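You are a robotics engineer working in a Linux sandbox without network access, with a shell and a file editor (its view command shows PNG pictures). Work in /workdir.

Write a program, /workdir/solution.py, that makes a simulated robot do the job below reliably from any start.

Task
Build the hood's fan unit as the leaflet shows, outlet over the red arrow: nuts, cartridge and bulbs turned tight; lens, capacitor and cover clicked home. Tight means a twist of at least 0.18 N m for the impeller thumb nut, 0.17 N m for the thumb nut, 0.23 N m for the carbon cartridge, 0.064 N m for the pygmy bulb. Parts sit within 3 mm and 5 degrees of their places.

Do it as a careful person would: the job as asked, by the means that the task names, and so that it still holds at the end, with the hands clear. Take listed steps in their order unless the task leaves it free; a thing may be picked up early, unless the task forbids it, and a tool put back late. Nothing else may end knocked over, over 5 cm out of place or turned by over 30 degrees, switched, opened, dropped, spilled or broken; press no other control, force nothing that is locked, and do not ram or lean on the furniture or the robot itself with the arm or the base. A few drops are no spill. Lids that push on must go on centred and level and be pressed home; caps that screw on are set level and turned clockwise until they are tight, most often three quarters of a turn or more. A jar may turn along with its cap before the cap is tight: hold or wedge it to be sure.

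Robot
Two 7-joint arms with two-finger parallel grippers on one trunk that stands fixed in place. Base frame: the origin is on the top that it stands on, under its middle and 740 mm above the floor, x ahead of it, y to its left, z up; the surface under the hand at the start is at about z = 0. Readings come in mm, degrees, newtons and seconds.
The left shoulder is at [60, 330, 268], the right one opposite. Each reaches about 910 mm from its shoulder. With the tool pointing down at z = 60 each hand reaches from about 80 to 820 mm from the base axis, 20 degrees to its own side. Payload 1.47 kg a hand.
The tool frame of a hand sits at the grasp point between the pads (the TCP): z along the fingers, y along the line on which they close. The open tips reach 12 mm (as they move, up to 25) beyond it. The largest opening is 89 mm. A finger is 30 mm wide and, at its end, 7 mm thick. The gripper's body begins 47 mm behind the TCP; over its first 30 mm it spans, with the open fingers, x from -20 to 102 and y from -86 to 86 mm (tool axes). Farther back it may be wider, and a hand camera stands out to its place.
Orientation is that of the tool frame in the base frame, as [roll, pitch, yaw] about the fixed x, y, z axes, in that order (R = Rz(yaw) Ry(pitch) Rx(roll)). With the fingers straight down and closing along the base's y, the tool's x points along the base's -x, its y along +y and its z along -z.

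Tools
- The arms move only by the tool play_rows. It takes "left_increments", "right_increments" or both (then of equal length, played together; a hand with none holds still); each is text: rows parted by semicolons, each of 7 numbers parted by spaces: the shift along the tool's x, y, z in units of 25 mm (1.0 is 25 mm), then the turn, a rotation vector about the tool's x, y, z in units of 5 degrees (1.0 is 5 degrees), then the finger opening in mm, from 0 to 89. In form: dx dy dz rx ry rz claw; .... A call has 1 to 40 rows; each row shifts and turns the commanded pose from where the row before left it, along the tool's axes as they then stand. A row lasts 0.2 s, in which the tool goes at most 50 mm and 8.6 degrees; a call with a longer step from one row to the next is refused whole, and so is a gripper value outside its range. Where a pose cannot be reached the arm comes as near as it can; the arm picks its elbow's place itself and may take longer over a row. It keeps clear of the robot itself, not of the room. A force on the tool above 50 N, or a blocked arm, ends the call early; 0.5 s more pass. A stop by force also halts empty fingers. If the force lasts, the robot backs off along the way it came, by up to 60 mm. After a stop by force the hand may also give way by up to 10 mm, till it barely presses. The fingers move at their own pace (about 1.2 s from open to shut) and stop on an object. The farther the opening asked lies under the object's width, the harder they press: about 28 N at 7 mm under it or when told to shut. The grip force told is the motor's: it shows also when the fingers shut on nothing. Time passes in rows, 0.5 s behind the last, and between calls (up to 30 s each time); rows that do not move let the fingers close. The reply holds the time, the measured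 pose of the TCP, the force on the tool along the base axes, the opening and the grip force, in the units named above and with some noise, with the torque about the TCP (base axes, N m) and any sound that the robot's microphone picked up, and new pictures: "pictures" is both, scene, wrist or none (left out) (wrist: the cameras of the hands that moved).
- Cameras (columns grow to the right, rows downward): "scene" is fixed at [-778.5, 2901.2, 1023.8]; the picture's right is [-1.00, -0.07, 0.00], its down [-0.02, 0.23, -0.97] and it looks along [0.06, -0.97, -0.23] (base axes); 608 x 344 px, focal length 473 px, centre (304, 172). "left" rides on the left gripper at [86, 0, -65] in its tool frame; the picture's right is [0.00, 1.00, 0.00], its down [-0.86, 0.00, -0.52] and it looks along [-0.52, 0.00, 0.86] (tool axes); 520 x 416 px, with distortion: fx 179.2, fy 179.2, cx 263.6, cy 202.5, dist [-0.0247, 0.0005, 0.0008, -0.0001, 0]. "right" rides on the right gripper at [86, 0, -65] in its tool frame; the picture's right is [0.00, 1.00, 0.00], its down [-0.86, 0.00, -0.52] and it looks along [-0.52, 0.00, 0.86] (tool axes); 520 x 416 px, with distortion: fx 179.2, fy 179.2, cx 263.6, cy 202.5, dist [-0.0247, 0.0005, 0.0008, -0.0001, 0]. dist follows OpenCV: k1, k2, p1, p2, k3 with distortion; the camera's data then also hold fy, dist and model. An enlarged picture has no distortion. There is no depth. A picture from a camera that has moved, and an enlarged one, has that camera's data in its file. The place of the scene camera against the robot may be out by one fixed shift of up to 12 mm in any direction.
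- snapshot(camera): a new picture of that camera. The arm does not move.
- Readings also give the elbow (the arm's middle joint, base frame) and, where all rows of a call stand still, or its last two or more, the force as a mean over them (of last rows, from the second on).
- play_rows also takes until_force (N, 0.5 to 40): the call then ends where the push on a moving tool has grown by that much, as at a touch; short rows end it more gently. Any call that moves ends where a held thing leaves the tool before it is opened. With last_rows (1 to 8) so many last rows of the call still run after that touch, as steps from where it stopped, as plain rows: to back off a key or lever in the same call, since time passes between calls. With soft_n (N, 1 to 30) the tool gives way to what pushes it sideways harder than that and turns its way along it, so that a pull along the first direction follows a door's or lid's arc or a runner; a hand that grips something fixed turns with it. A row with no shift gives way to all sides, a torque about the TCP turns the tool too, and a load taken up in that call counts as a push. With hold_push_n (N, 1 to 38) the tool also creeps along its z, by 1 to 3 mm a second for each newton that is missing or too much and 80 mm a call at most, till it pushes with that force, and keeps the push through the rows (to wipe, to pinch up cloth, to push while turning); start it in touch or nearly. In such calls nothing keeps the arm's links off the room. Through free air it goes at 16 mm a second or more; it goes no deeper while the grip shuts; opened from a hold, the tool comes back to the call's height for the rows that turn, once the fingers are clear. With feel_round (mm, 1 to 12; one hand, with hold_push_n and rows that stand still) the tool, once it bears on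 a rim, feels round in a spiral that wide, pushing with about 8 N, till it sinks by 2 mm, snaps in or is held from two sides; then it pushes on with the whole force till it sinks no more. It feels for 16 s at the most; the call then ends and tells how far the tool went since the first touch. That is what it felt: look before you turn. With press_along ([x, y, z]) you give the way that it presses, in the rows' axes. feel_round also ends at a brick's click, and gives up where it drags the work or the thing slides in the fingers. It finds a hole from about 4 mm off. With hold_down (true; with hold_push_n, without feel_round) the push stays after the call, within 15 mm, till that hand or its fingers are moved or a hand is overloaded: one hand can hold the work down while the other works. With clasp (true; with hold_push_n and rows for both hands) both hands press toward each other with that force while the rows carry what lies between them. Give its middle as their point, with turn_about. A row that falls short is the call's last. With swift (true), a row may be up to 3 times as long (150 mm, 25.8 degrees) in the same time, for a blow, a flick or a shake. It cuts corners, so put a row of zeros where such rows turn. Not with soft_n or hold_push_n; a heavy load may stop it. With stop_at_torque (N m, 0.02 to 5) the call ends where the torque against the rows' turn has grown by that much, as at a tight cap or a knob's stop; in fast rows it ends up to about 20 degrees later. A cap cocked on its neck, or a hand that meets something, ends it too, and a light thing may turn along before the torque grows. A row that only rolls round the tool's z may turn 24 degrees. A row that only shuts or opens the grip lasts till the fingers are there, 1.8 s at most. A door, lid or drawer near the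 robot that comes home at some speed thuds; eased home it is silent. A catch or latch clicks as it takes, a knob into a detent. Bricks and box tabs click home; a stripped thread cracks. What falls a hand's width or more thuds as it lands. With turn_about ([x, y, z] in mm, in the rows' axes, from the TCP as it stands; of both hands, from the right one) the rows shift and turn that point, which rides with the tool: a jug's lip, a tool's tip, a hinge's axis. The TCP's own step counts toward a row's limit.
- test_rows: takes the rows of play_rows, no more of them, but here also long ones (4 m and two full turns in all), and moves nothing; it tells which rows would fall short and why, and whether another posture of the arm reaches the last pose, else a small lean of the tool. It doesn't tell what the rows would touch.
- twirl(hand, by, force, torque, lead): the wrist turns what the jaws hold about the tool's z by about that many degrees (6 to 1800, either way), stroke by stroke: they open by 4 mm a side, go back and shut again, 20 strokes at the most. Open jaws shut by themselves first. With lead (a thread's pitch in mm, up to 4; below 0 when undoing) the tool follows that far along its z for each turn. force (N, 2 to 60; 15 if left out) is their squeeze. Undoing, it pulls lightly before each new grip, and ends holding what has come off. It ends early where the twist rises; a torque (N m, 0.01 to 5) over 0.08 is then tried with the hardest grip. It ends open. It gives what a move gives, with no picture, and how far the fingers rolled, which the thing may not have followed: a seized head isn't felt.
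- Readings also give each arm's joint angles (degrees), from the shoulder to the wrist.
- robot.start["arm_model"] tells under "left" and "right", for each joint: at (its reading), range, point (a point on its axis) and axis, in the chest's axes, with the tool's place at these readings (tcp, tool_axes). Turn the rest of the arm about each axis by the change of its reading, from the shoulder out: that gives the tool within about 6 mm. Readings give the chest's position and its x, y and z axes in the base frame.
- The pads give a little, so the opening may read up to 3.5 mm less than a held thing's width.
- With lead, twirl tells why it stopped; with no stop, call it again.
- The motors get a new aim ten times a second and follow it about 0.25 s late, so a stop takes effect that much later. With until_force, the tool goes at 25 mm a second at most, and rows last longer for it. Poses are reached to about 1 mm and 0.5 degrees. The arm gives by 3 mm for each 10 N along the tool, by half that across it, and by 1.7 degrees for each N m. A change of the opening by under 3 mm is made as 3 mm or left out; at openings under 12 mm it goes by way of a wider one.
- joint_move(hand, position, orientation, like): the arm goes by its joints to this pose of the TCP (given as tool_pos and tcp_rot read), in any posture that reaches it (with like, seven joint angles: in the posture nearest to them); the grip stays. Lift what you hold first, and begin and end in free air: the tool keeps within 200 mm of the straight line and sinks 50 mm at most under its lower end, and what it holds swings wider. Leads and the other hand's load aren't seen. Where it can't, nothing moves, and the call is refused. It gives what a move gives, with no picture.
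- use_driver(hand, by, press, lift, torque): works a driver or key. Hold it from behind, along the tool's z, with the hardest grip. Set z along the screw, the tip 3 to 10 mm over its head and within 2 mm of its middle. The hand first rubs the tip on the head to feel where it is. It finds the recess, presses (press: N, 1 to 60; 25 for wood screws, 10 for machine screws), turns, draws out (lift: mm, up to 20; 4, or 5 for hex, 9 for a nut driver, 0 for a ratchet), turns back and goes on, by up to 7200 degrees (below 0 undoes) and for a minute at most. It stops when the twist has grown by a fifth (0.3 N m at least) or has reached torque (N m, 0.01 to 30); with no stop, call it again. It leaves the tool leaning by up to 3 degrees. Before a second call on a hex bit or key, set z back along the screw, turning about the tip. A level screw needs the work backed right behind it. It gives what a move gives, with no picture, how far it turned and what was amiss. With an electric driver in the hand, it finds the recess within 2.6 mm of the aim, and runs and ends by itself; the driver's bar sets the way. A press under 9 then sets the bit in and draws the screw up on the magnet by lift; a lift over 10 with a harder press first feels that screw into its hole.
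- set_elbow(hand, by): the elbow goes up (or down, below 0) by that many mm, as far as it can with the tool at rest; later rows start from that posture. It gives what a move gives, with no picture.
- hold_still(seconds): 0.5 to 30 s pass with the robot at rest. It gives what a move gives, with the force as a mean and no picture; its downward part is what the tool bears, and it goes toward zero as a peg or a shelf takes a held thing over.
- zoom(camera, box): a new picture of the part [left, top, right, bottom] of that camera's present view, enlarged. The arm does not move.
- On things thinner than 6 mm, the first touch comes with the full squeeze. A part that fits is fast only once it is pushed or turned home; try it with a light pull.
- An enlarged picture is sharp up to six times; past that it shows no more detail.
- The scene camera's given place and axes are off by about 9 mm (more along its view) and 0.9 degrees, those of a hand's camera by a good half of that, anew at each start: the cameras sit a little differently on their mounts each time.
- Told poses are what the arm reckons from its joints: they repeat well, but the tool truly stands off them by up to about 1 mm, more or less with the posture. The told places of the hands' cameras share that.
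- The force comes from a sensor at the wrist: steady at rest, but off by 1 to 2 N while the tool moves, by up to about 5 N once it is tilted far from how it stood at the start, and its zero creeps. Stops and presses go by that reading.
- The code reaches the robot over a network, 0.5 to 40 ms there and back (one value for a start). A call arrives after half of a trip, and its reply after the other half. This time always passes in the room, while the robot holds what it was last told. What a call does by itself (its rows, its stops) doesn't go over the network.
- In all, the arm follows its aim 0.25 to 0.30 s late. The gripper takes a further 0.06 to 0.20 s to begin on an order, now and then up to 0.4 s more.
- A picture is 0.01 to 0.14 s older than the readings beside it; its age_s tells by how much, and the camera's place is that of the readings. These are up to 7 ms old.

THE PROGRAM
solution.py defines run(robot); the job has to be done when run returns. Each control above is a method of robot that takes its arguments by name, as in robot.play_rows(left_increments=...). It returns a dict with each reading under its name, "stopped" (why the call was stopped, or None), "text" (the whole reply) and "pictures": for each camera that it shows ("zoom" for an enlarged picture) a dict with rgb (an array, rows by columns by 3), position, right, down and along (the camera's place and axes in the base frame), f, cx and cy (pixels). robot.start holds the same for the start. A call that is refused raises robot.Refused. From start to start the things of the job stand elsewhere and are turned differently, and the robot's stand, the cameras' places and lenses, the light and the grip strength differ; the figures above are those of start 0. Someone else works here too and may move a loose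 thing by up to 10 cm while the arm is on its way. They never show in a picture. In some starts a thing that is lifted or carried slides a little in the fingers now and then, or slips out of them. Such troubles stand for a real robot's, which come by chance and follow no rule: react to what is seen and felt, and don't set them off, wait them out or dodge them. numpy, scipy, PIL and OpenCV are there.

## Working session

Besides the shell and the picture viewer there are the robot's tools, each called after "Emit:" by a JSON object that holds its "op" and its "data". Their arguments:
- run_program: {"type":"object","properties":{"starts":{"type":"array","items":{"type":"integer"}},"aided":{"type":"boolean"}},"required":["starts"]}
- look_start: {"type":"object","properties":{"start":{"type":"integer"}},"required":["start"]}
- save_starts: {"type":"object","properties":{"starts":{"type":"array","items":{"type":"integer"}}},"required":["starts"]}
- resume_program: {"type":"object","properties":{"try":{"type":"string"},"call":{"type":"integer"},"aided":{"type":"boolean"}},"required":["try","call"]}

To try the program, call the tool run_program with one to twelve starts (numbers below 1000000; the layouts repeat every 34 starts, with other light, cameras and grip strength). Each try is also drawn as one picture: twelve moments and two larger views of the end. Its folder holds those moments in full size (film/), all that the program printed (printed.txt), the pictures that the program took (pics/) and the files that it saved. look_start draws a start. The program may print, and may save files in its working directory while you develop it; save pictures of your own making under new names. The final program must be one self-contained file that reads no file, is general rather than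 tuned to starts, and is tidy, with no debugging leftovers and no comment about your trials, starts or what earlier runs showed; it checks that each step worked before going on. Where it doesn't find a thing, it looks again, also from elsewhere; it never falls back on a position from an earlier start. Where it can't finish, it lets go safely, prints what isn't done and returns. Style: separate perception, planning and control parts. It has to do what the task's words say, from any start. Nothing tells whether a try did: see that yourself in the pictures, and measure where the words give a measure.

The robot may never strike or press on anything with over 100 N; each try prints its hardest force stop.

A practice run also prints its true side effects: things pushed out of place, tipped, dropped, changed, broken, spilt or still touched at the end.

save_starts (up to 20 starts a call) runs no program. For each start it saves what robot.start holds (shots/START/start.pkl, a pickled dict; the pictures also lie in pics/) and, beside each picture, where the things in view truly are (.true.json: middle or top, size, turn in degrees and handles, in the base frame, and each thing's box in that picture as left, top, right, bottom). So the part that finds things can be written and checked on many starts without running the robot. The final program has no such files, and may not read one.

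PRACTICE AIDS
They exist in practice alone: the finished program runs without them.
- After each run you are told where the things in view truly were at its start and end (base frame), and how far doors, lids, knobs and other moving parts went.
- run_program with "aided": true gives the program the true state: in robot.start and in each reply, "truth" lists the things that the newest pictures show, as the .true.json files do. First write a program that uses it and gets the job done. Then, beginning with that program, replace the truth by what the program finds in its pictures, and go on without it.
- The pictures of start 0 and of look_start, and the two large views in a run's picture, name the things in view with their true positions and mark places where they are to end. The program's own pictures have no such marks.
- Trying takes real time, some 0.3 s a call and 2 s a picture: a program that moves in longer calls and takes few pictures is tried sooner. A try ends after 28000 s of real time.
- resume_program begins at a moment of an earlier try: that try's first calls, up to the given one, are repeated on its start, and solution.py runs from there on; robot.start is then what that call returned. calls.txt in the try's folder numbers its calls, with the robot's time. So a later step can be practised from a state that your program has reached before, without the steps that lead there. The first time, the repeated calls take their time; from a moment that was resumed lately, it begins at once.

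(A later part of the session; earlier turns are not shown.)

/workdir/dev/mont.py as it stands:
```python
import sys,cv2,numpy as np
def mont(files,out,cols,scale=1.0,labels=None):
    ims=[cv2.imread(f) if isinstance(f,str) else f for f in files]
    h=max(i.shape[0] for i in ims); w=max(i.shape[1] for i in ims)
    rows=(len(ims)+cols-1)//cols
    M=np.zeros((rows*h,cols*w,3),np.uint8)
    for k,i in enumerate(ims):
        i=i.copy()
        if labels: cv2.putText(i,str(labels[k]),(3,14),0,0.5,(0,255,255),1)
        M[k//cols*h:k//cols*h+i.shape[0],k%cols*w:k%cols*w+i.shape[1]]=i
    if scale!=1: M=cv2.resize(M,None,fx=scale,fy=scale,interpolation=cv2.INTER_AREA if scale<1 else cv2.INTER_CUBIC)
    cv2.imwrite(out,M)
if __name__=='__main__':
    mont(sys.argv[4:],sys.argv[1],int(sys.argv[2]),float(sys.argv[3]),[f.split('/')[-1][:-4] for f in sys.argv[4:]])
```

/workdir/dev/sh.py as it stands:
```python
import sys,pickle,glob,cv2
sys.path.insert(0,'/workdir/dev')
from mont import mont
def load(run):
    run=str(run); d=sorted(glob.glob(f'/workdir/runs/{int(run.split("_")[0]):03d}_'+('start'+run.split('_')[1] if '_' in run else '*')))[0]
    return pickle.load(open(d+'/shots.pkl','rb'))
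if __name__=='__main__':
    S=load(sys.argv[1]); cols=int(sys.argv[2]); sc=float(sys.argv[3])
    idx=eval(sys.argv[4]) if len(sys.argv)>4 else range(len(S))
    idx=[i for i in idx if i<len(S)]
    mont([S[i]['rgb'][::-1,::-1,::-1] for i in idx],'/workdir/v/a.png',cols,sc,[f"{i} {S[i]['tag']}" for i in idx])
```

View /workdir/v/a.png

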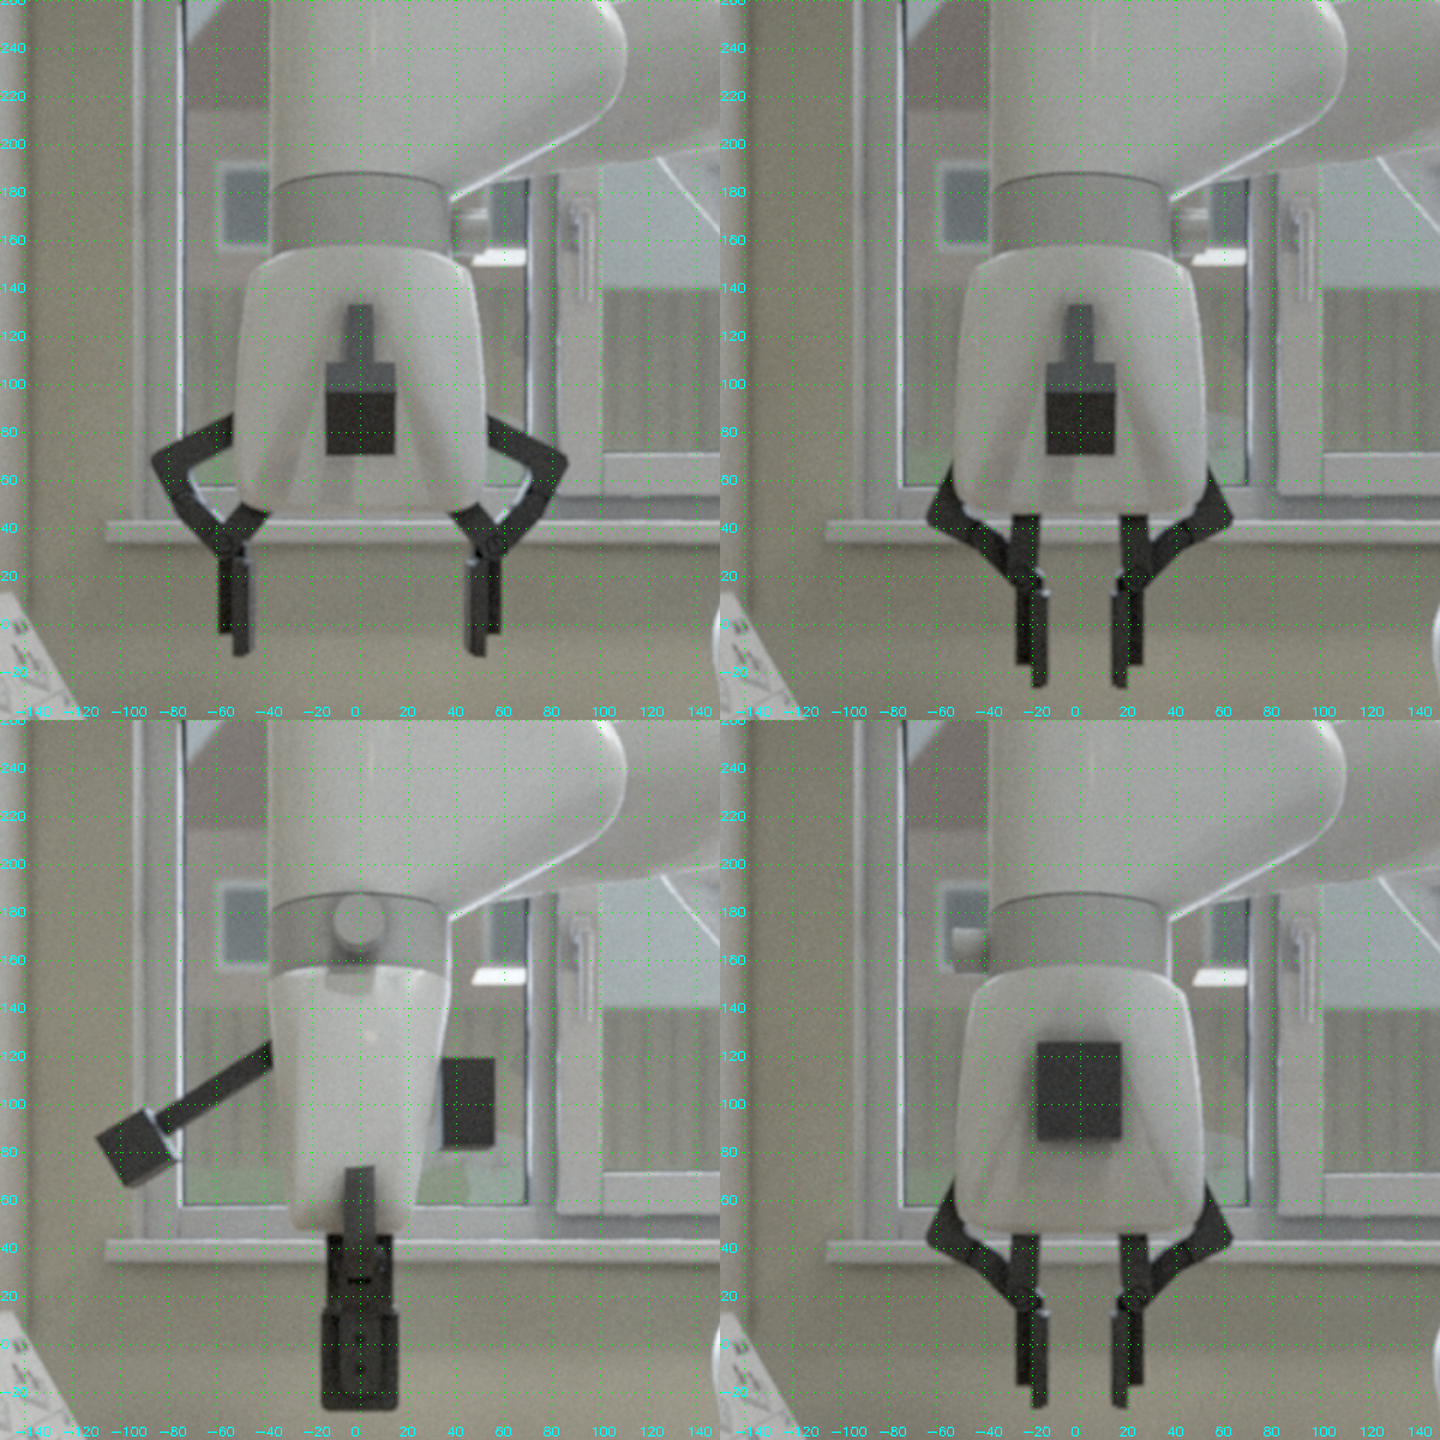

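```bash
cd /workdir; ls; ls dev src runs; cat src/a_geometry.py; cat dev/lib0.py
```

```text
dev
pics
runs
shots
solution.py
src
start0
v
dev:
__pycache__
cal0.pkl
cams.py
lib0.py
m2.py
m3.py
m_cal.py
m_parts.py
m_plate.py
met.py
mont.py
sh.py
tab.py
tab.txt
truth.py

runs:
002_start1
004_start0
005_start0
006_start0
006_start1
007_start0
008_start0

src:
a_geometry.py
import itertools

import cv2
import numpy as np
from scipy import ndimage
from scipy.spatial.transform import Rotation

# =============================================================================
# Geometry: poses (4 x 4 matrices; mm and degrees) and solids
# =============================================================================

X, Y, Z = np.eye(3)


def unit(v):
    v = np.asarray(v, float)
    return v / np.maximum(np.linalg.norm(v, axis=-1, keepdims=True), 1e-12)


def wrap(angle, period=360.0):
    return (angle + period / 2) % period - period / 2


def pose(position=(0, 0, 0), rotation=None):
    result = np.eye(4)
    result[:3, 3] = position
    if rotation is not None:
        result[:3, :3] = rotation
    return result


def shift(x=0.0, y=0.0, z=0.0):
    return pose((x, y, z))


def turn(axis, angle):
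    """The pose turned by `angle` about `axis` through the origin."""
    x, y, z = unit(axis)
    k = np.array([[0, -z, y], [z, 0, -x], [-y, x, 0]])
    a = np.radians(angle)
    return pose(rotation=np.eye(3) + np.sin(a) * k + (1 - np.cos(a)) * k @ k)


def twist(vector):
    """The pose for a shift (first three numbers) and a rotation vector (last three)."""
    result = turn(vector[3:], np.linalg.norm(vector[3:]))
    result[:3, 3] = vector[:3]
    return result


def rotation_vector(frame):
    return Rotation.from_matrix(frame[:3, :3]).as_rotvec(degrees=True)


def inverse(frame):
    return pose(-frame[:3, :3].T @ frame[:3, 3], frame[:3, :3].T)


def apply(frame, points):
    return np.asarray(points, float) @ frame[:3, :3].T + frame[:3, 3]


def heading(vector):
    return np.degrees(np.arctan2(vector[1], vector[0]))


def angle_between(a, b):
    return np.degrees(np.arccos(np.clip(unit(a) @ unit(b), -1, 1)))


def polar(radius, angle):
    return radius * np.cos(np.radians(angle)), radius * np.sin(np.radians(angle))


def sample_count(length):
    return int(np.clip(length / 1.5, 3, 90))


def line(a, b):
    """Points and tangents along a straight edge."""
    a, b = np.array(a, float), np.array(b, float)
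    n = sample_count(np.linalg.norm(b - a))
    return a + (np.arange(n)[:, None] + 0.5) / n * (b - a), np.tile(unit(b - a), (n, 1))


def circle(x, y, z, radius, span=(0, 360)):
    """Points and tangents along a level circle or arc."""
    n = sample_count(max(np.radians(span[1] - span[0]) * radius, 24))
    a = np.radians(span[0] + (np.arange(n) + 0.5) / n * (span[1] - span[0]))
    points = np.stack([x + radius * np.cos(a), y + radius * np.sin(a), np.full(n, z)], 1)
    return points, np.stack([-np.sin(a), np.cos(a), np.zeros(n)], 1)


def outline(corners):
    return [line(a, b) for a, b in zip(corners, [*corners[1:], corners[0]])]


def prism_distance(across, along):
    return np.hypot(np.maximum(across, 0), np.maximum(along, 0)) + np.minimum(np.maximum(across, along), 0)


class Round:
    """An upright cylinder, cone or tube, or a sector of one.

    `rims` names the rims that show as edges: top, bottom, and the same for the bore in capitals.
    """

    def __init__(self, radius, z0, z1, at=(0, 0), bore=0.0, top=None, span=(0, 360), rims="tbT"):
        self.radius, self.z0, self.z1, self.at = radius, z0, z1, np.array(at, float)
        self.bore, self.top, self.span, self.rims = bore, radius if top is None else top, span, rims

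    def distance(self, points):
        dx, dy, z = points[..., 0] - self.at[0], points[..., 1] - self.at[1], points[..., 2]
        r = np.hypot(dx, dy)
        slope = (self.top - self.radius) / (self.z1 - self.z0)
        across = (r - self.radius - slope * (np.clip(z, self.z0, self.z1) - self.z0)) / np.hypot(1, slope)
        if self.bore:
            across = np.maximum(across, self.bore - r)
        if self.span != (0, 360):
            off = np.abs(wrap(np.degrees(np.arctan2(dy, dx)) - np.mean(self.span))) - np.ptp(self.span) / 2
            across = np.maximum(across, r * np.sin(np.radians(np.clip(off, -90, 90))))
        return prism_distance(across, np.maximum(self.z0 - z, z - self.z1))

    def edges(self, eye):
        rims = {"t": (self.z1, self.top), "b": (self.z0, self.radius),
                "T": (self.z1, self.bore), "B": (self.z0, self.bore)}
        found = [circle(*self.at, *rims[key], self.span) for key in self.rims if rims[key][1]]
        slope = (self.top - self.radius) / (self.z1 - self.z0)
        ratio = (self.radius + slope * (eye[2] - self.z0)) / max(np.linalg.norm(eye[:2] - self.at), 1e-6)
        if abs(ratio) < 1 and self.z1 - self.z0 > 3.5:
            for side in (-1, 1):
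                a = heading(eye[:2] - self.at) + side * np.degrees(np.arccos(ratio))
                if (a - self.span[0]) % 360 <= np.ptp(self.span):
                    found.append(line([*(self.at + polar(self.radius, a)), self.z0],
                                      [*(self.at + polar(self.top, a)), self.z1]))
        return found

    def bounds(self):
        r = max(self.radius, self.top)
        return [*(self.at - r), self.z0], [*(self.at + r), self.z1]


class Scroll:
    """An upright wall whose outer radius changes evenly with the angle."""

    def __init__(self, span, radii, thickness, height):
        self.span, self.radii, self.thickness, self.height = span, radii, thickness, height

    def radius(self, angle):
        return np.interp(angle, self.span, self.radii)

    def distance(self, points):
        r, middle = np.hypot(points[..., 0], points[..., 1]), np.mean(self.span)
        off = wrap(np.degrees(np.arctan2(points[..., 1], points[..., 0])) - middle)
        across = np.abs(r - self.radius(middle + off) + self.thickness / 2) - self.thickness / 2
        beyond = r * np.sin(np.radians(np.clip(np.abs(off) - np.ptp(self.span) / 2, -90, 90)))
        return prism_distance(np.maximum(across, beyond), np.abs(points[..., 2] - self.height / 2) - self.height / 2)

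    def edges(self, eye):
        angles, found = np.linspace(*self.span, 130), []
        for inset, z in itertools.product((0, self.thickness), (0, self.height)):
            points = np.stack([*polar(self.radius(angles) - inset, angles), np.full(len(angles), z)], 1)
            found.append((points, unit(np.gradient(points, axis=0))))
        return found

    def bounds(self):
        r = max(self.radii)
        return [-r, -r, 0], [r, r, self.height]


class Block:
    """A box. `rims` names the edges that show: top, bottom and vertical."""

    def __init__(self, size, z0, z1, at=(0, 0), yaw=0.0, rims="tbv"):
        self.half = np.array([size[0], size[1], z1 - z0]) / 2
        self.frame = shift(*at, (z0 + z1) / 2) @ turn(Z, yaw)
        self.back, self.rims = inverse(self.frame), rims

    def distance(self, points):
        d = np.abs(apply(self.back, points)) - self.half
        return prism_distance(prism_distance(d[..., 0], d[..., 1]), d[..., 2])

    def corners(self, level):
        return apply(self.frame, np.array([[1, 1, level], [-1, 1, level], [-1, -1, level], [1, -1, level]]) * self.half)

    def edges(self, eye):
        top, bottom = self.corners(1), self.corners(-1)
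        kinds = {"t": outline(top), "b": outline(bottom), "v": [line(a, b) for a, b in zip(top, bottom)]}
        return [edge for key in self.rims for edge in kinds[key]]

    def bounds(self):
        corners = np.r_[self.corners(1), self.corners(-1)]
        return corners.min(0), corners.max(0)


class Shape:
    """A union of solids, with flat marks on it. A clear shape hides nothing."""

    def __init__(self, solids, marks=(), clear=False):
        self.solids, self.marks, self.clear = list(solids), list(marks), clear
        bounds = np.array([solid.bounds() for solid in self.solids])
        self.low, self.high = bounds[:, 0].min(0), bounds[:, 1].max(0)
        self.middle = (self.low + self.high) / 2
        self.reach = np.linalg.norm(self.high - self.low) / 2

    def distance(self, points):
        return np.min([solid.distance(points) for solid in self.solids], axis=0)

    def edges(self, eye):
        found = [edge for solid in self.solids for edge in solid.edges(eye)] + self.marks
        return np.concatenate([e[0] for e in found]), np.concatenate([e[1] for e in found])

    def hides(self, points, eye, margin=-0.15):
        """Whether the shape, grown by `margin`, stands between each point and the eye."""
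        rays = unit(eye - points)
        nearest = np.einsum("ij,ij->i", self.middle - points, rays)
        miss = np.linalg.norm(points + rays * nearest[:, None] - self.middle, axis=1)
        along = np.maximum(nearest - self.reach - abs(margin), 0.5)
        end = np.minimum(nearest + self.reach + abs(margin), np.linalg.norm(eye - points, axis=1))
        hidden = np.zeros(len(points), bool)
        live = np.flatnonzero((miss < self.reach + abs(margin)) & (along < end))
        for step in range(60):
            if not len(live):
                break
            gap = self.distance(points[live] + rays[live] * along[live, None]) - margin
            hidden[live[gap < 0]] = True
            along[live] += np.maximum(gap, 0.5 + 0.05 * step)
            live = live[(gap >= 0) & (along[live] < end[live])]
        return hidden
import numpy as np, cv2, pickle, os, sys, time
from scipy.spatial.transform import Rotation as Ro
np.set_printoptions(precision=2,suppress=True,linewidth=200)
def rot(e): return Ro.from_euler('xyz',e,degrees=True).as_matrix()
def eul(R): return [float(v) for v in Ro.from_matrix(R).as_euler('xyz',degrees=True)]
def Rx(a): return Ro.from_euler('x',a,degrees=True).as_matrix()
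def Ry(a): return Ro.from_euler('y',a,degrees=True).as_matrix()
def Rz(a): return Ro.from_euler('z',a,degrees=True).as_matrix()
DOWN=rot([180,0,180])
def down(yaw=0,tilt=0): return Rz(yaw)@Ry(-tilt)@DOWN
CAMP=np.array([86.,0,-65]); CAMA=np.array([-0.517,0,0.856])
class Bot:
    def __init__(s,robot):
        s.robot=robot; s.last=robot.start; s.grip={h:robot.start[h+'_width'] for h in('left','right')}; s.n=0; s.truth=robot.start.get('truth'); s.shots=[]
    def call(s,name,**k):
        t=time.time(); r=getattr(s.robot,name)(**k); s.n+=1
        if 'left_tool_pos' in r: s.last=r
        if r.get('truth'): s.truth=r['truth']
        r['real']=time.time()-t
        return r
    def pose(s,h): return np.array(s.last[h+'_tool_pos']),rot(s.last[h+'_tcp_rot'])
    def show(s,h,tag='',r=None):
        l=s.last
        extra=[x for x in l['text'].split('\n') if not x.startswith(('left_','right_','chest','clock'))]
        print(s.n,tag,h,'t',l['clock'],l[h+'_tool_pos'],l[h+'_tcp_rot'],'F',l[h+'_ft_force'],'T',l[h+'_ft_torque'],'w',l[h+'_width'],l[h+'_grasp_force'],'q',l[h+'_joint angles'],l['stopped'],extra,'real %.1f'%l.get('real',0))
    def go(s,h,p=None,R=None,w=None,step=45,astep=8,hold=0,**k):
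        p0,R0=s.pose(h); p=p0 if p is None else np.array(p,float); R=R0 if R is None else R
        if w is not None: s.grip[h]=w
        rv=Ro.from_matrix(R0.T@R).as_rotvec()
        n=int(max(1,np.ceil(np.linalg.norm(p-p0)/step),np.ceil(np.degrees(np.linalg.norm(rv))/astep)))
        rows=[]
        for i in range(n):
            Ri=R0@Ro.from_rotvec(rv*i/n).as_matrix()
            rows.append([*(Ri.T@(p-p0)/n/25),*(np.degrees(rv)/n/5),min(89,s.grip[h])])
        rows+=[[0]*6+[min(89,s.grip[h])]]*hold
        for i in range(0,len(rows),40):
            r=s.call('play_rows',**{h+'_increments':';'.join(' '.join('%.5f'%v for v in x) for x in rows[i:i+40])},**k)
            if r['stopped']: break
        return r
    def snap(s,h,tag=''):
        r=s.call('snapshot',camera=h); c=r['pictures'][h]; s.keep(c,h,tag); return c
    def keep(s,c,h,tag):
        c['tag']=tag; c['hand']=h; c['pose']=s.pose(h) if h!='scene' else None; c['n']=s.n; c['truth']=s.truth; c['q']=s.last.get(h+'_joint angles'); s.shots.append(c)
    def px(s,h,X):
        p,R=s.pose(h); d=R.T@(np.array(X,float)-p)-CAMP
        x=d[1]/(d@CAMA); y=(d@np.array([-0.856,0,-0.517]))/(d@CAMA); k=1-0.0247*(x*x+y*y)
        return 263.6+179.2*x*k,202.5+179.2*y*k,d@CAMA
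    def zoom(s,h,X,size,tag=''):
        u,v,d=s.px(h,X); a=max(43.5,179.2*size/d/2); b=a*0.8
        u=np.clip(u,a,520-a); v=np.clip(v,b,416-b)
        r=s.call('zoom',camera=h,box=[float(u-a),float(v-b),float(u+a),float(v+b)]); c=r['pictures']['zoom']; s.keep(c,h,tag); return c
    def look(s,h,X,dist,yaw=0,elev=59,off=0):
        """camera axis at elev below level, X on a ray 'off' degrees above image centre"""
        R=down(yaw,59-elev+off); a=Rz(yaw)@np.array([np.cos(np.radians(elev)),0,-np.sin(np.radians(elev))])
        p=np.array(X,float)-a*dist-R@CAMP
        return s.go(h,p,R,hold=1)
    def find(s,name): return [t for t in s.truth if t['name']==name]
    def save(s): pickle.dump(s.shots,open('shots.pkl','wb'))

def rodr(a,t):
    K=np.array([[0,-a[2],a[1]],[a[2],0,-a[0]],[-a[1],a[0],0]]); return np.eye(3)+np.sin(t)*K+(1-np.cos(t))*K@K
class Kin:
    def __init__(s,start,h):
        m=start['arm_model'][h]; C=np.array(start['chest position']); s.h=h
        s.at=np.array(m['at']); s.rng=np.array(m['range']); s.pt=np.array(m['point'])+C; s.ax=np.array(m['axis']); s.ax/=np.linalg.norm(s.ax,axis=1)[:,None]
        s.tcp=np.array(m['tcp'])+C; s.R=np.array(m['tool_axes']).T; s.sg=np.sign(s.ax[0][2])
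    def fk(s,q):
        R=np.eye(3); t=np.zeros(3); P=[];A=[]
        for i in range(7):
            P.append(R@s.pt[i]+t); A.append(R@s.ax[i])
            Q=rodr(s.ax[i],np.radians(q[i]-s.at[i])); t=t+R@(s.pt[i]-Q@s.pt[i]); R=R@Q
        return R@s.tcp+t,R@s.R,np.array(P),np.array(A)
    def ik(s,p,R):
        d=np.array(p)-R[:,2]*150-s.pt[0]; az=np.degrees(np.arctan2(d[1],d[0]))
        q=np.array([s.sg*az,0,0,100,0,80,0.])
        _,R0,_,A=s.fk(q); q[6]=np.degrees(np.arctan2(np.cross(R0[:,1],R[:,1])@A[6],R0[:,1]@R[:,1]))
        for it in range(40):
            p0,R0,P,A=s.fk(q); e=np.r_[p-p0,200*Ro.from_matrix(R@R0.T).as_rotvec()]
            if np.linalg.norm(e)<0.3: break
            J=np.r_[np.cross(A,p0-P).T,200*A.T]; J[:,2]*=0.1
            dq=J.T@np.linalg.solve(J@J.T+50*np.eye(6),e); dq[2]*=0.1
            q+=np.degrees(dq)*min(1,0.4/np.abs(dq).max())
        q[6]=(q[6]+180)%360-180
        return q,np.linalg.norm(e)<1 and np.all(q>s.rng[:,0]+2) and np.all(q<s.rng[:,1]-2)
def jm(b,h,p,R):
    q,ok=Kin(b.robot.start,h).ik(np.array(p,float),R)
    if not ok: print('no ik',h,p,q); return None
    try: return b.call('joint_move',hand=h,position=[float(v) for v in p],orientation=eul(R),like=[float(v) for v in q])
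    except b.robot.Refused as e: print('refused',e); return None
```

```bash
cd /workdir; cat dev/met.py; cat dev/truth.py; cat dev/tab.txt | head -80
```

```text
import sys; sys.path[:0]=['/workdir/src','/workdir/dev']
import a_geometry as G
from a_geometry import *
from sh import load
from mont import mont
from scipy.optimize import least_squares
np.set_printoptions(precision=2,suppress=True,linewidth=200)
def campose(c):
    R=np.array([c['right'],c['down'],c['along']]).T; u,_,v=np.linalg.svd(R); return pose(c['position'],u@v)
def proj(c,C,P):
    q=apply(inverse(C),P); return q[...,:2]/q[...,2:]*c['f']+[c['cx']-.5,c['cy']-.5]
def ray(c,C,uv):
    d=np.r_[(np.array(uv)-[c['cx']-.5,c['cy']-.5])/c['f'],1]; return C[:3,:3]@d
def rect(c,C,F,z,half,res,ctr=(0,0),grid=10):
    g=np.arange(-half,half,res); xx,yy=np.meshgrid(g+ctr[0],-g+ctr[1])
    uv=proj(c,C,apply(F,np.stack([xx,yy,xx*0+z],-1))).astype(np.float32)
    im=cv2.remap(c['rgb'][...,::-1],uv[...,0],uv[...,1],cv2.INTER_CUBIC).copy()
    im=(255*(im/255.)**0.7).astype(np.uint8)
    for v in range(-300,301,grid):
        i=int(round((v-ctr[0]+half)/res)); j=int(round((ctr[1]-v+half)/res))
        if 0<=i<len(g): im[::6,i]=(0,255,0); cv2.putText(im,str(v),(i-8,len(g)-4),0,0.35,(255,255,0),1)
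        if 0<=j<len(g): im[j,::6]=(0,255,0); cv2.putText(im,str(v),(0,j+3),0,0.35,(255,255,0),1)
    return im

G.sample_count=lambda L: 40
def smooth(c):
    if 'sm' not in c: c['sm']=cv2.GaussianBlur(np.sqrt(c['rgb'].astype(np.float32)/255+0.01),(0,0),0.9)
    return c['sm']
def peaks(c,uv,n,rad,K=3):
    s=np.arange(-rad-1,rad+1.01,0.5); t=np.stack([-n[:,1],n[:,0]],1); prof=0
    for k in(-1.5,0,1.5):
        g=(uv[:,None]+s[None,:,None]*n[:,None]+k*t[:,None]).astype(np.float32)
        prof=prof+cv2.remap(smooth(c),g[...,0],g[...,1],cv2.INTER_LINEAR,borderMode=cv2.BORDER_REPLICATE)/3
    e=np.linalg.norm(prof[:,2:]-prof[:,:-2],axis=2); s=s[1:-1]
    a,b,d=e[:,:-2],e[:,1:-1],e[:,2:]
    pk=np.where((b>a)&(b>=d),b,0); off=s[1:-1]+0.25*(a-d)/np.minimum(a-2*b+d,-1e-9)
    i=np.argsort(-pk,1)[:,:K]
    return np.take_along_axis(off,i,1),np.take_along_axis(pk,i,1)
def fit(shots,build,par,place,x0,prior,sig=(6,4,2.5,1.5,1,0.8,0.8),fixed=(),psig=3.0,verbose=True):
    """place(x,i)->(camera pose, object pose); par dict of dims; prior sigma for x"""
    keys=[k for k in par if k not in fixed]; v0=np.r_[x0,[par[k] for k in keys]]; v=v0.copy(); nx=len(x0)
    pr=np.r_[prior,[psig]*len(keys)]
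    def P(v): return {**par,**dict(zip(keys,v[nx:]))}
    for sg in sig:
        H=np.diag(1/pr**2); g=(v0-v)/pr**2; stats=[]
        shapes=[build(P(v))]+[build(P(v+0.01*np.eye(len(v))[j])) for j in range(nx,len(v))]
        for i,c in enumerate(shots):
            C,F=place(v[:nx],i); eye=apply(inverse(F),C[:3,3]); pts,tan=shapes[0].edges(eye)
            uv=proj(c,C,apply(F,pts)); t=proj(c,C,apply(F,pts+0.1*tan))-uv; L=np.linalg.norm(t,axis=1); n=np.stack([-t[:,1],t[:,0]],1)/L[:,None]
            ok=(uv>4).all(1)&(uv<[515,411]).all(1)&(apply(inverse(C)@F,pts)[:,2]>20)
            if not shapes[0].clear: ok[ok]=~shapes[0].hides(pts[ok],eye)
            sc=c['f']/np.linalg.norm(pts-eye,axis=1)
            ok&=L>0.03*sc
            if ok.sum()<5: continue
            uv,n,sc=uv[ok],n[ok],sc[ok]; s=np.maximum(sg*sc*0.6,min(sg,1.5))
            off,st=peaks(c,uv,n,int(min(40,2.5*s.max()+1)),4)
            w=np.minimum(st,0.04)*(st>0.008)*np.exp(-0.5*(off/s[:,None])**2); ws=w.sum(1)
            r=(w*off).sum(1)/(ws+1e-9); W=ws/(ws+0.01)/s**2*0.2
            J=np.zeros((len(uv),len(v)))
            for j in range(nx):
                C2,F2=place(v[:nx]+0.01*np.eye(nx)[j],i)
                if np.array_equal(C2,C) and np.array_equal(F2,F): continue
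                J[:,j]=((proj(c,C2,apply(F2,pts[ok]))-uv)*n).sum(1)/0.01
            for j in range(nx,len(v)):
                p2=shapes[1+j-nx].edges(eye)[0]
                if len(p2)==len(pts): J[:,j]=((proj(c,C,apply(F,p2[ok]))-uv)*n).sum(1)/0.01
            H+=J.T@(J*W[:,None]); g+=J.T@(W*r); stats.append((ws>0.01).mean())
            c['draw']=(uv,ws>0.01)
        v=v+np.linalg.solve(H,g)*(1.3 if sg>1 else 1)
    sd=np.sqrt(np.diag(np.linalg.inv(H)))
    if verbose: print('inl',np.array(stats)); print({k:(round(float(a),2),round(float(b),2)) for k,a,b in zip(keys,v[nx:],sd[nx:])})
    return v[:nx],P(v)
def drawn(c,s=1):
    im=cv2.resize((255*(c['rgb'][...,::-1]/255.)**0.7).astype(np.uint8),None,fx=s,fy=s,interpolation=cv2.INTER_CUBIC)
    if 'draw' in c:
        for (u,v),ok in zip(*c['draw']): im[int((v+.5)*s),int((u+.5)*s)]=(0,255,0) if ok else (0,0,255)
    return im[::-1,::-1].copy()
import json,numpy as np
def truth(s):
    T={}
    for c in('scene','left','right'):
        for t in json.load(open(f'/workdir/shots/{s}/pics/000_{c}.true.json'))['things']: T[(t['name'],*t['centre'])]=t
    return list(T.values())
if __name__=='__main__':
  import collections
  for s in range(34):
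    T=truth(s); cnt=collections.Counter(t['name'] for t in T)
    P=[t for t in T if t['name']=='fan plate'][0]['centre']
    o=[]
    for t in T:
        c=np.array(t['centre'][:2]); l=np.linalg.norm(c-[60,330]); r=np.linalg.norm(c-[60,-330])
        if min(l,r)<260: o.append('%s %s L%d R%d'%(t['name'].replace('rubber ','').replace('fan ',''),c.astype(int).tolist(),l,r))
    print(s,len(T),cnt['rubber grommet'],cnt['thumb nut'],P[:2],'; '.join(o))
0 [68.1, 730.8, 309.7] [387.8, 55.9, 309.4] [0.0, -0.0, 268.1] [-180.0, 0.0, 180.0] [180.0, 0.1, -180.0] 16 179.2 179.2 [-0.0247  0.0005] [-778.5 2901.2 1023.8]
1 [463.1, 10.2, 302.2] [395.0, -507.5, 348.2] [-0.0, 0.0, 268.1] [180.0, 0.1, -180.0] [-180.0, 0.0, 180.0] 16 179.2 179.2 [-0.0247  0.0005] [-1295.1 -1564.   1351.5]
2 [318.2, -35.4, 405.1] [378.7, -517.3, 335.7] [-0.0, 0.0, 267.9] [-180.0, 0.0, 180.0] [-180.0, 0.0, 180.0] 16 179.2 179.2 [-0.0247  0.0005] [-698.4 2487.3  839.3]
3 [67.6, 730.5, 372.9] [319.2, 31.3, 388.1] [-0.0, 0.1, 268.1] [-180.0, 0.0, 180.0] [180.0, 0.0, 180.0] 16 179.2 179.2 [-0.0247  0.0005] [-1089.7  2846.7  1080.8]
4 [377.3, 105.8, 398.7] [340.1, -194.2, 350.8] [-0.0, 0.2, 268.1] [180.0, 0.0, -179.9] [-179.8, 0.0, -179.9] 16 179.2 179.2 [-0.0247  0.0005] [-83.2  -3.1 768.1]
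5 [410.4, 290.4, 346.0] [487.4, -91.3, 361.7] [-0.0, 0.1, 268.0] [-180.0, 0.0, -180.0] [-180.0, -0.1, 180.0] 16 179.2 179.2 [-0.0247  0.0005] [-80.3   4.9 770.9]
6 [462.9, -9.8, 363.6] [472.9, -418.9, 296.2] [0.1, 0.1, 268.1] [180.0, 0.0, -179.9] [-179.8, 0.1, -179.9] 16 179.2 179.2 [-0.0247  0.0005] [-86.4  -4.7 765.5]
7 [385.3, 70.0, 318.4] [369.9, -278.1, 300.9] [0.0, -0.0, 267.9] [180.0, 0.0, -180.0] [-180.0, 0.0, -180.0] 16 179.2 179.2 [-0.0247  0.0005] [-885.9 2446.6 1130.9]
8 [317.3, 45.5, 405.2] [363.4, -286.9, 310.6] [-0.2, 0.0, 267.9] [-180.0, 0.1, -179.9] [-180.0, 0.2, 180.0] 16 179.2 179.2 [-0.0247  0.0005] [-1403.6 -1559.4   846.2]
9 [381.4, 89.5, 399.8] [426.9, -267.1, 394.7] [0.1, -0.2, 267.9] [180.0, 0.0, 180.0] [180.0, 0.0, -179.9] 16 179.2 179.2 [-0.0247  0.0005] [-971.8 2288.4 1516.5]
10 [350.4, 174.3, 391.3] [372.1, -123.3, 313.0] [-0.1, 0.2, 268.2] [179.8, -0.1, -179.9] [-179.9, 0.0, -180.0] 16 179.2 179.2 [-0.0247  0.0005] [-81.1   2.2 770. ]
11 [319.4, -34.9, 405.3] [211.5, -700.7, 319.0] [0.1, 0.1, 268.1] [-180.0, 0.1, -179.9] [180.0, 0.0, -180.0] 16 179.2 179.2 [-0.0247  0.0005] [ -364.7 -1665.5  1327.4]
12 [319.4, 28.2, 405.2] [437.4, -438.2, 362.1] [-0.0, -0.1, 267.8] [-180.0, 0.1, -179.9] [-179.9, 0.0, -179.8] 16 179.2 179.2 [-0.0247  0.0005] [ -364.8 -1651.3  1314.7]
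13 [377.8, 105.8, 297.1] [346.8, -181.6, 401.6] [-0.1, -0.1, 268.2] [-180.0, 0.1, 179.9] [180.0, 0.0, 180.0] 16 179.2 179.2 [-0.0247  0.0005] [-85.3   7.5 766.7]
14 [68.2, 730.4, 330.5] [386.0, 62.0, 359.4] [0.1, -0.0, 268.0] [-180.0, 0.0, -179.9] [-180.0, -0.1, -180.0] 16 179.2 179.2 [-0.0247  0.0005] [-1105.9  2972.7   881.9]
15 [462.1, 21.5, 392.4] [333.6, -377.2, 392.3] [0.0, 0.2, 267.9] [-180.0, 0.0, -180.0] [-180.0, 0.0, 180.0] 16 179.2 179.2 [-0.0247  0.0005] [-1256.3 -1561.3  1287.3]
16 [366.7, 137.4, 384.0] [361.6, -150.1, 385.7] [-0.0, 0.0, 268.0] [-180.0, 0.0, -180.0] [180.0, 0.0, -180.0] 16 179.2 179.2 [-0.0247  0.0005] [-1379.3  2699.8  1497.1]
17 [363.9, 527.5, 368.9] [391.9, 8.6, 376.6] [-0.1, 0.2, 268.0] [-180.0, 0.0, 180.0] [-180.0, 0.0, 180.0] 16 179.2 179.2 [-0.0247  0.0005] [-903.2 2796.3 1080.9]
18 [382.8, 80.2, 309.9] [381.9, -260.9, 334.7] [-0.1, 0.1, 267.9] [180.0, 0.1, 179.9] [179.9, 0.0, -180.0] 16 179.2 179.2 [-0.0247  0.0005] [-84.4 -13.9 768.2]
19 [429.2, 401.9, 338.8] [462.4, -22.4, 336.6] [-0.0, 0.1, 268.0] [179.9, 0.1, 180.0] [180.0, 0.0, 180.0] 16 179.2 179.2 [-0.0247  0.0005] [-80.3  15.9 772.2]
20 [459.6, 455.3, 375.2] [388.4, 54.4, 319.9] [0.1, -0.1, 268.0] [180.0, 0.0, -180.0] [-180.0, 0.0, 179.9] 16 179.2 179.2 [-0.0247  0.0005] [-87.3  21.6 767.4]
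21 [186.0, 710.3, 344.9] [388.8, 47.6, 305.8] [0.1, 0.1, 267.9] [180.0, 0.0, 180.0] [180.0, 0.0, -179.9] 16 179.2 179.2 [-0.0247  0.0005] [-1533.1 -1067.7   974.3]
22 [236.6, 689.7, 353.7] [461.7, -25.4, 324.9] [-0.2, 0.4, 268.0] [-179.9, 0.0, -179.8] [180.0, 0.0, -179.9] 16 179.2 179.2 [-0.0247  0.0005] [-872.5 2735.8  930.9]
23 [383.4, 513.4, 304.6] [462.6, 18.4, 349.4] [-0.0, -0.1, 267.8] [-180.0, 0.0, -179.6] [180.0, 0.0, 180.0] 16 179.2 179.2 [-0.0247  0.0005] [-1034.6  2756.3  1299.8]
24 [318.4, -33.0, 397.3] [358.6, -485.8, 370.3] [0.0, -0.0, 267.9] [180.0, -0.1, 179.9] [180.0, 0.0, -180.0] 16 179.2 179.2 [-0.0247  0.0005] [-1447.4 -1605.4   991.1]
25 [428.1, 175.4, 305.8] [371.7, -123.5, 361.3] [0.1, 0.1, 268.0] [179.8, -0.1, 180.0] [-179.9, 0.1, -179.9] 16 179.2 179.2 [-0.0247  0.0005] [-80.6  -4.4 770.5]
26 [67.6, 730.8, 302.4] [384.5, 75.4, 350.7] [0.1, -0.1, 268.1] [180.0, 0.0, -180.0] [179.9, 0.0, 180.0] 16 179.2 179.2 [-0.0247  0.0005] [-705.1 2994.7  991.5]
27 [398.8, 428.1, 328.4] [390.9, 23.2, 378.3] [-0.0, -0.0, 268.0] [-180.0, 0.0, -180.0] [-179.9, 0.0, -179.9] 16 179.2 179.2 [-0.0247  0.0005] [-917.5 2903.1 1276.7]
28 [526.9, 85.7, 352.2] [347.5, -180.4, 351.4] [-0.1, -0.0, 268.1] [-180.0, 0.0, -180.0] [-180.0, 0.0, 180.0] 16 179.2 179.2 [-0.0247  0.0005] [-86.7 -16.3 766.6]
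29 [391.4, 2.1, 393.8] [342.1, -312.0, 377.0] [0.1, -0.0, 268.0] [-180.0, 0.0, -180.0] [180.0, 0.0, -179.9] 16 179.2 179.2 [-0.0247  0.0005] [-92.5 -34.2 767.1]
30 [386.7, 254.0, 331.6] [383.0, -82.6, 307.3] [-0.0, 0.1, 267.8] [180.0, 0.0, -179.9] [-180.0, 0.0, -180.0] 16 179.2 179.2 [-0.0247  0.0005] [-762.  2724.4 1231.7]
31 [384.0, 408.7, 325.2] [315.8, 52.0, 404.9] [0.1, -0.2, 268.0] [-179.9, -0.1, -179.9] [-180.0, 0.0, -179.9] 16 179.2 179.2 [-0.0247  0.0005] [-762.5 2940.   878. ]
32 [384.9, -72.2, 367.7] [370.3, -530.7, 302.4] [-0.1, 0.2, 268.0] [180.0, 0.0, 180.0] [180.0, 0.0, -180.0] 16 179.2 179.2 [-0.0247  0.0005] [-84.3 -21.6 769.8]
33 [373.3, 273.2, 331.4] [461.8, -30.2, 321.3] [0.0, 0.1, 268.1] [180.0, 0.0, 180.0] [-180.0, 0.1, -180.0] 16 179.2 179.2 [-0.0247  0.0005] [-85.5  20.7 768.6]
fan plate
    0 [321.0, 269.0, 60.0] [300.0, 250.0, 120.0] 1.0 0
    1 [337.0, -220.0, 60.0] [300.0, 250.0, 120.0] -91.0 0
    2 [344.0, -210.0, 60.0] [300.0, 250.0, 120.0] -90.0 0
    3 [344.0, 290.0, 60.0] [300.0, 250.0, 120.0] -90.0 0
    4 [350.0, -123.0, 60.0] [300.0, 250.0, 120.0] -91.0 0
    5 [328.0, -5.0, 60.0] [300.0, 250.0, 120.0] -93.0 0
    6 [344.0, -110.0, 60.0] [300.0, 250.0, 120.0] -90.0 0
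    7 [339.0, -117.0, 60.0] [300.0, 250.0, 120.0] -89.0 0
    8 [305.0, -125.0, 60.0] [300.0, 250.0, 120.0] -83.0 0
    9 [344.0, -110.0, 60.0] [300.0, 250.0, 120.0] -90.0 0
    10 [301.0, 19.0, 60.0] [300.0, 250.0, 120.0] -95.0 0
    11 [323.0, -228.0, 60.0] [300.0, 250.0, 120.0] -95.0 0
    12 [252.0, -198.0, 60.0] [300.0, 250.0, 120.0] -91.0 0
    13 [350.0, -15.0, 60.0] [300.0, 250.0, 120.0] -86.0 0
    14 [300.0, 329.0, 60.0] [300.0, 250.0, 120.0] -91.0 0
    15 [344.0, -210.0, 60.0] [300.0, 250.0, 120.0] -90.0 0
    16 [344.0, -10.0, 60.0] [300.0, 250.0, 120.0] -90.0 0
    17 [316.0, 191.0, 60.0] [300.0, 250.0, 120.0] -93.0 0
    18 [236.0, 31.0, 60.0] [300.0, 250.0, 120.0] 179.0 0
    19 [329.0, 115.0, 60.0] [300.0, 250.0, 120.0] -88.0 0
    20 [337.0, 192.0, 60.0] [300.0, 250.0, 120.0] -89.0 0
    21 [294.0, 340.0, 60.0] [300.0, 250.0, 120.0] -90.0 0
    22 [344.0, 90.0, 60.0] [300.0, 250.0, 120.0] -90.0 0
    23 [293.0, 244.0, 60.0] [300.0, 250.0, 120.0] -87.0 0
    24 [292.0, -204.0, 60.0] [300.0, 250.0, 120.0] -84.0 0
    25 [331.0, -15.0, 60.0] [300.0, 250.0, 120.0] -88.0 0
    26 [326.0, 397.0, 60.0] [300.0, 250.0, 120.0] -87.0 0
    27 [337.0, 396.0, 60.0] [300.0, 250.0, 120.0] -87.0 0
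    28 [324.0, -119.0, 60.0] [300.0, 250.0, 120.0] -92.0 0
    29 [254.0, -219.0, 60.0] [300.0, 250.0, 120.0] -93.0 0
    30 [345.0, 181.0, 60.0] [300.0, 250.0, 120.0] -90.0 0
    31 [322.0, 288.0, 60.0] [300.0, 250.0, 120.0] -88.0 0
    32 [280.0, -232.0, 60.0] [300.0, 250.0, 120.0] -1.0 0
    33 [337.0, 108.0, 60.0] [300.0, 250.0, 120.0] -91.0 0
rubber grommet
    0 [245.0, 531.0, 5.0] [18.0, 17.0, 9.0] 72.0 0
    0 [222.0, 667.0, 5.0] [18.0, 17.0, 9.0] -94.0 0
    0 [376.0, 815.0, 5.0] [18.0, 17.0, 9.0] -57.0 0
    1 [285.0, 229.0, 5.0] [18.0, 17.0, 9.0] 49.0 0
    1 [191.0, -14.0, 5.0] [18.0, 17.0, 9.0] 149.0 0
    1 [274.0, 281.0, 5.0] [18.0, 17.0, 9.0] -23.0 0
    2 [165.0, -243.0, 5.0] [18.0, 17.0, 9.0] -74.0 0
    2 [347.0, 280.0, 5.0] [18.0, 17.0, 9.0] -169.0 0
    2 [96.0, -57.0, 5.0] [18.0, 17.0, 9.0] -60.0 0
    3 [360.0, 803.0, 5.0] [18.0, 17.0, 9.0] -62.0 0
```

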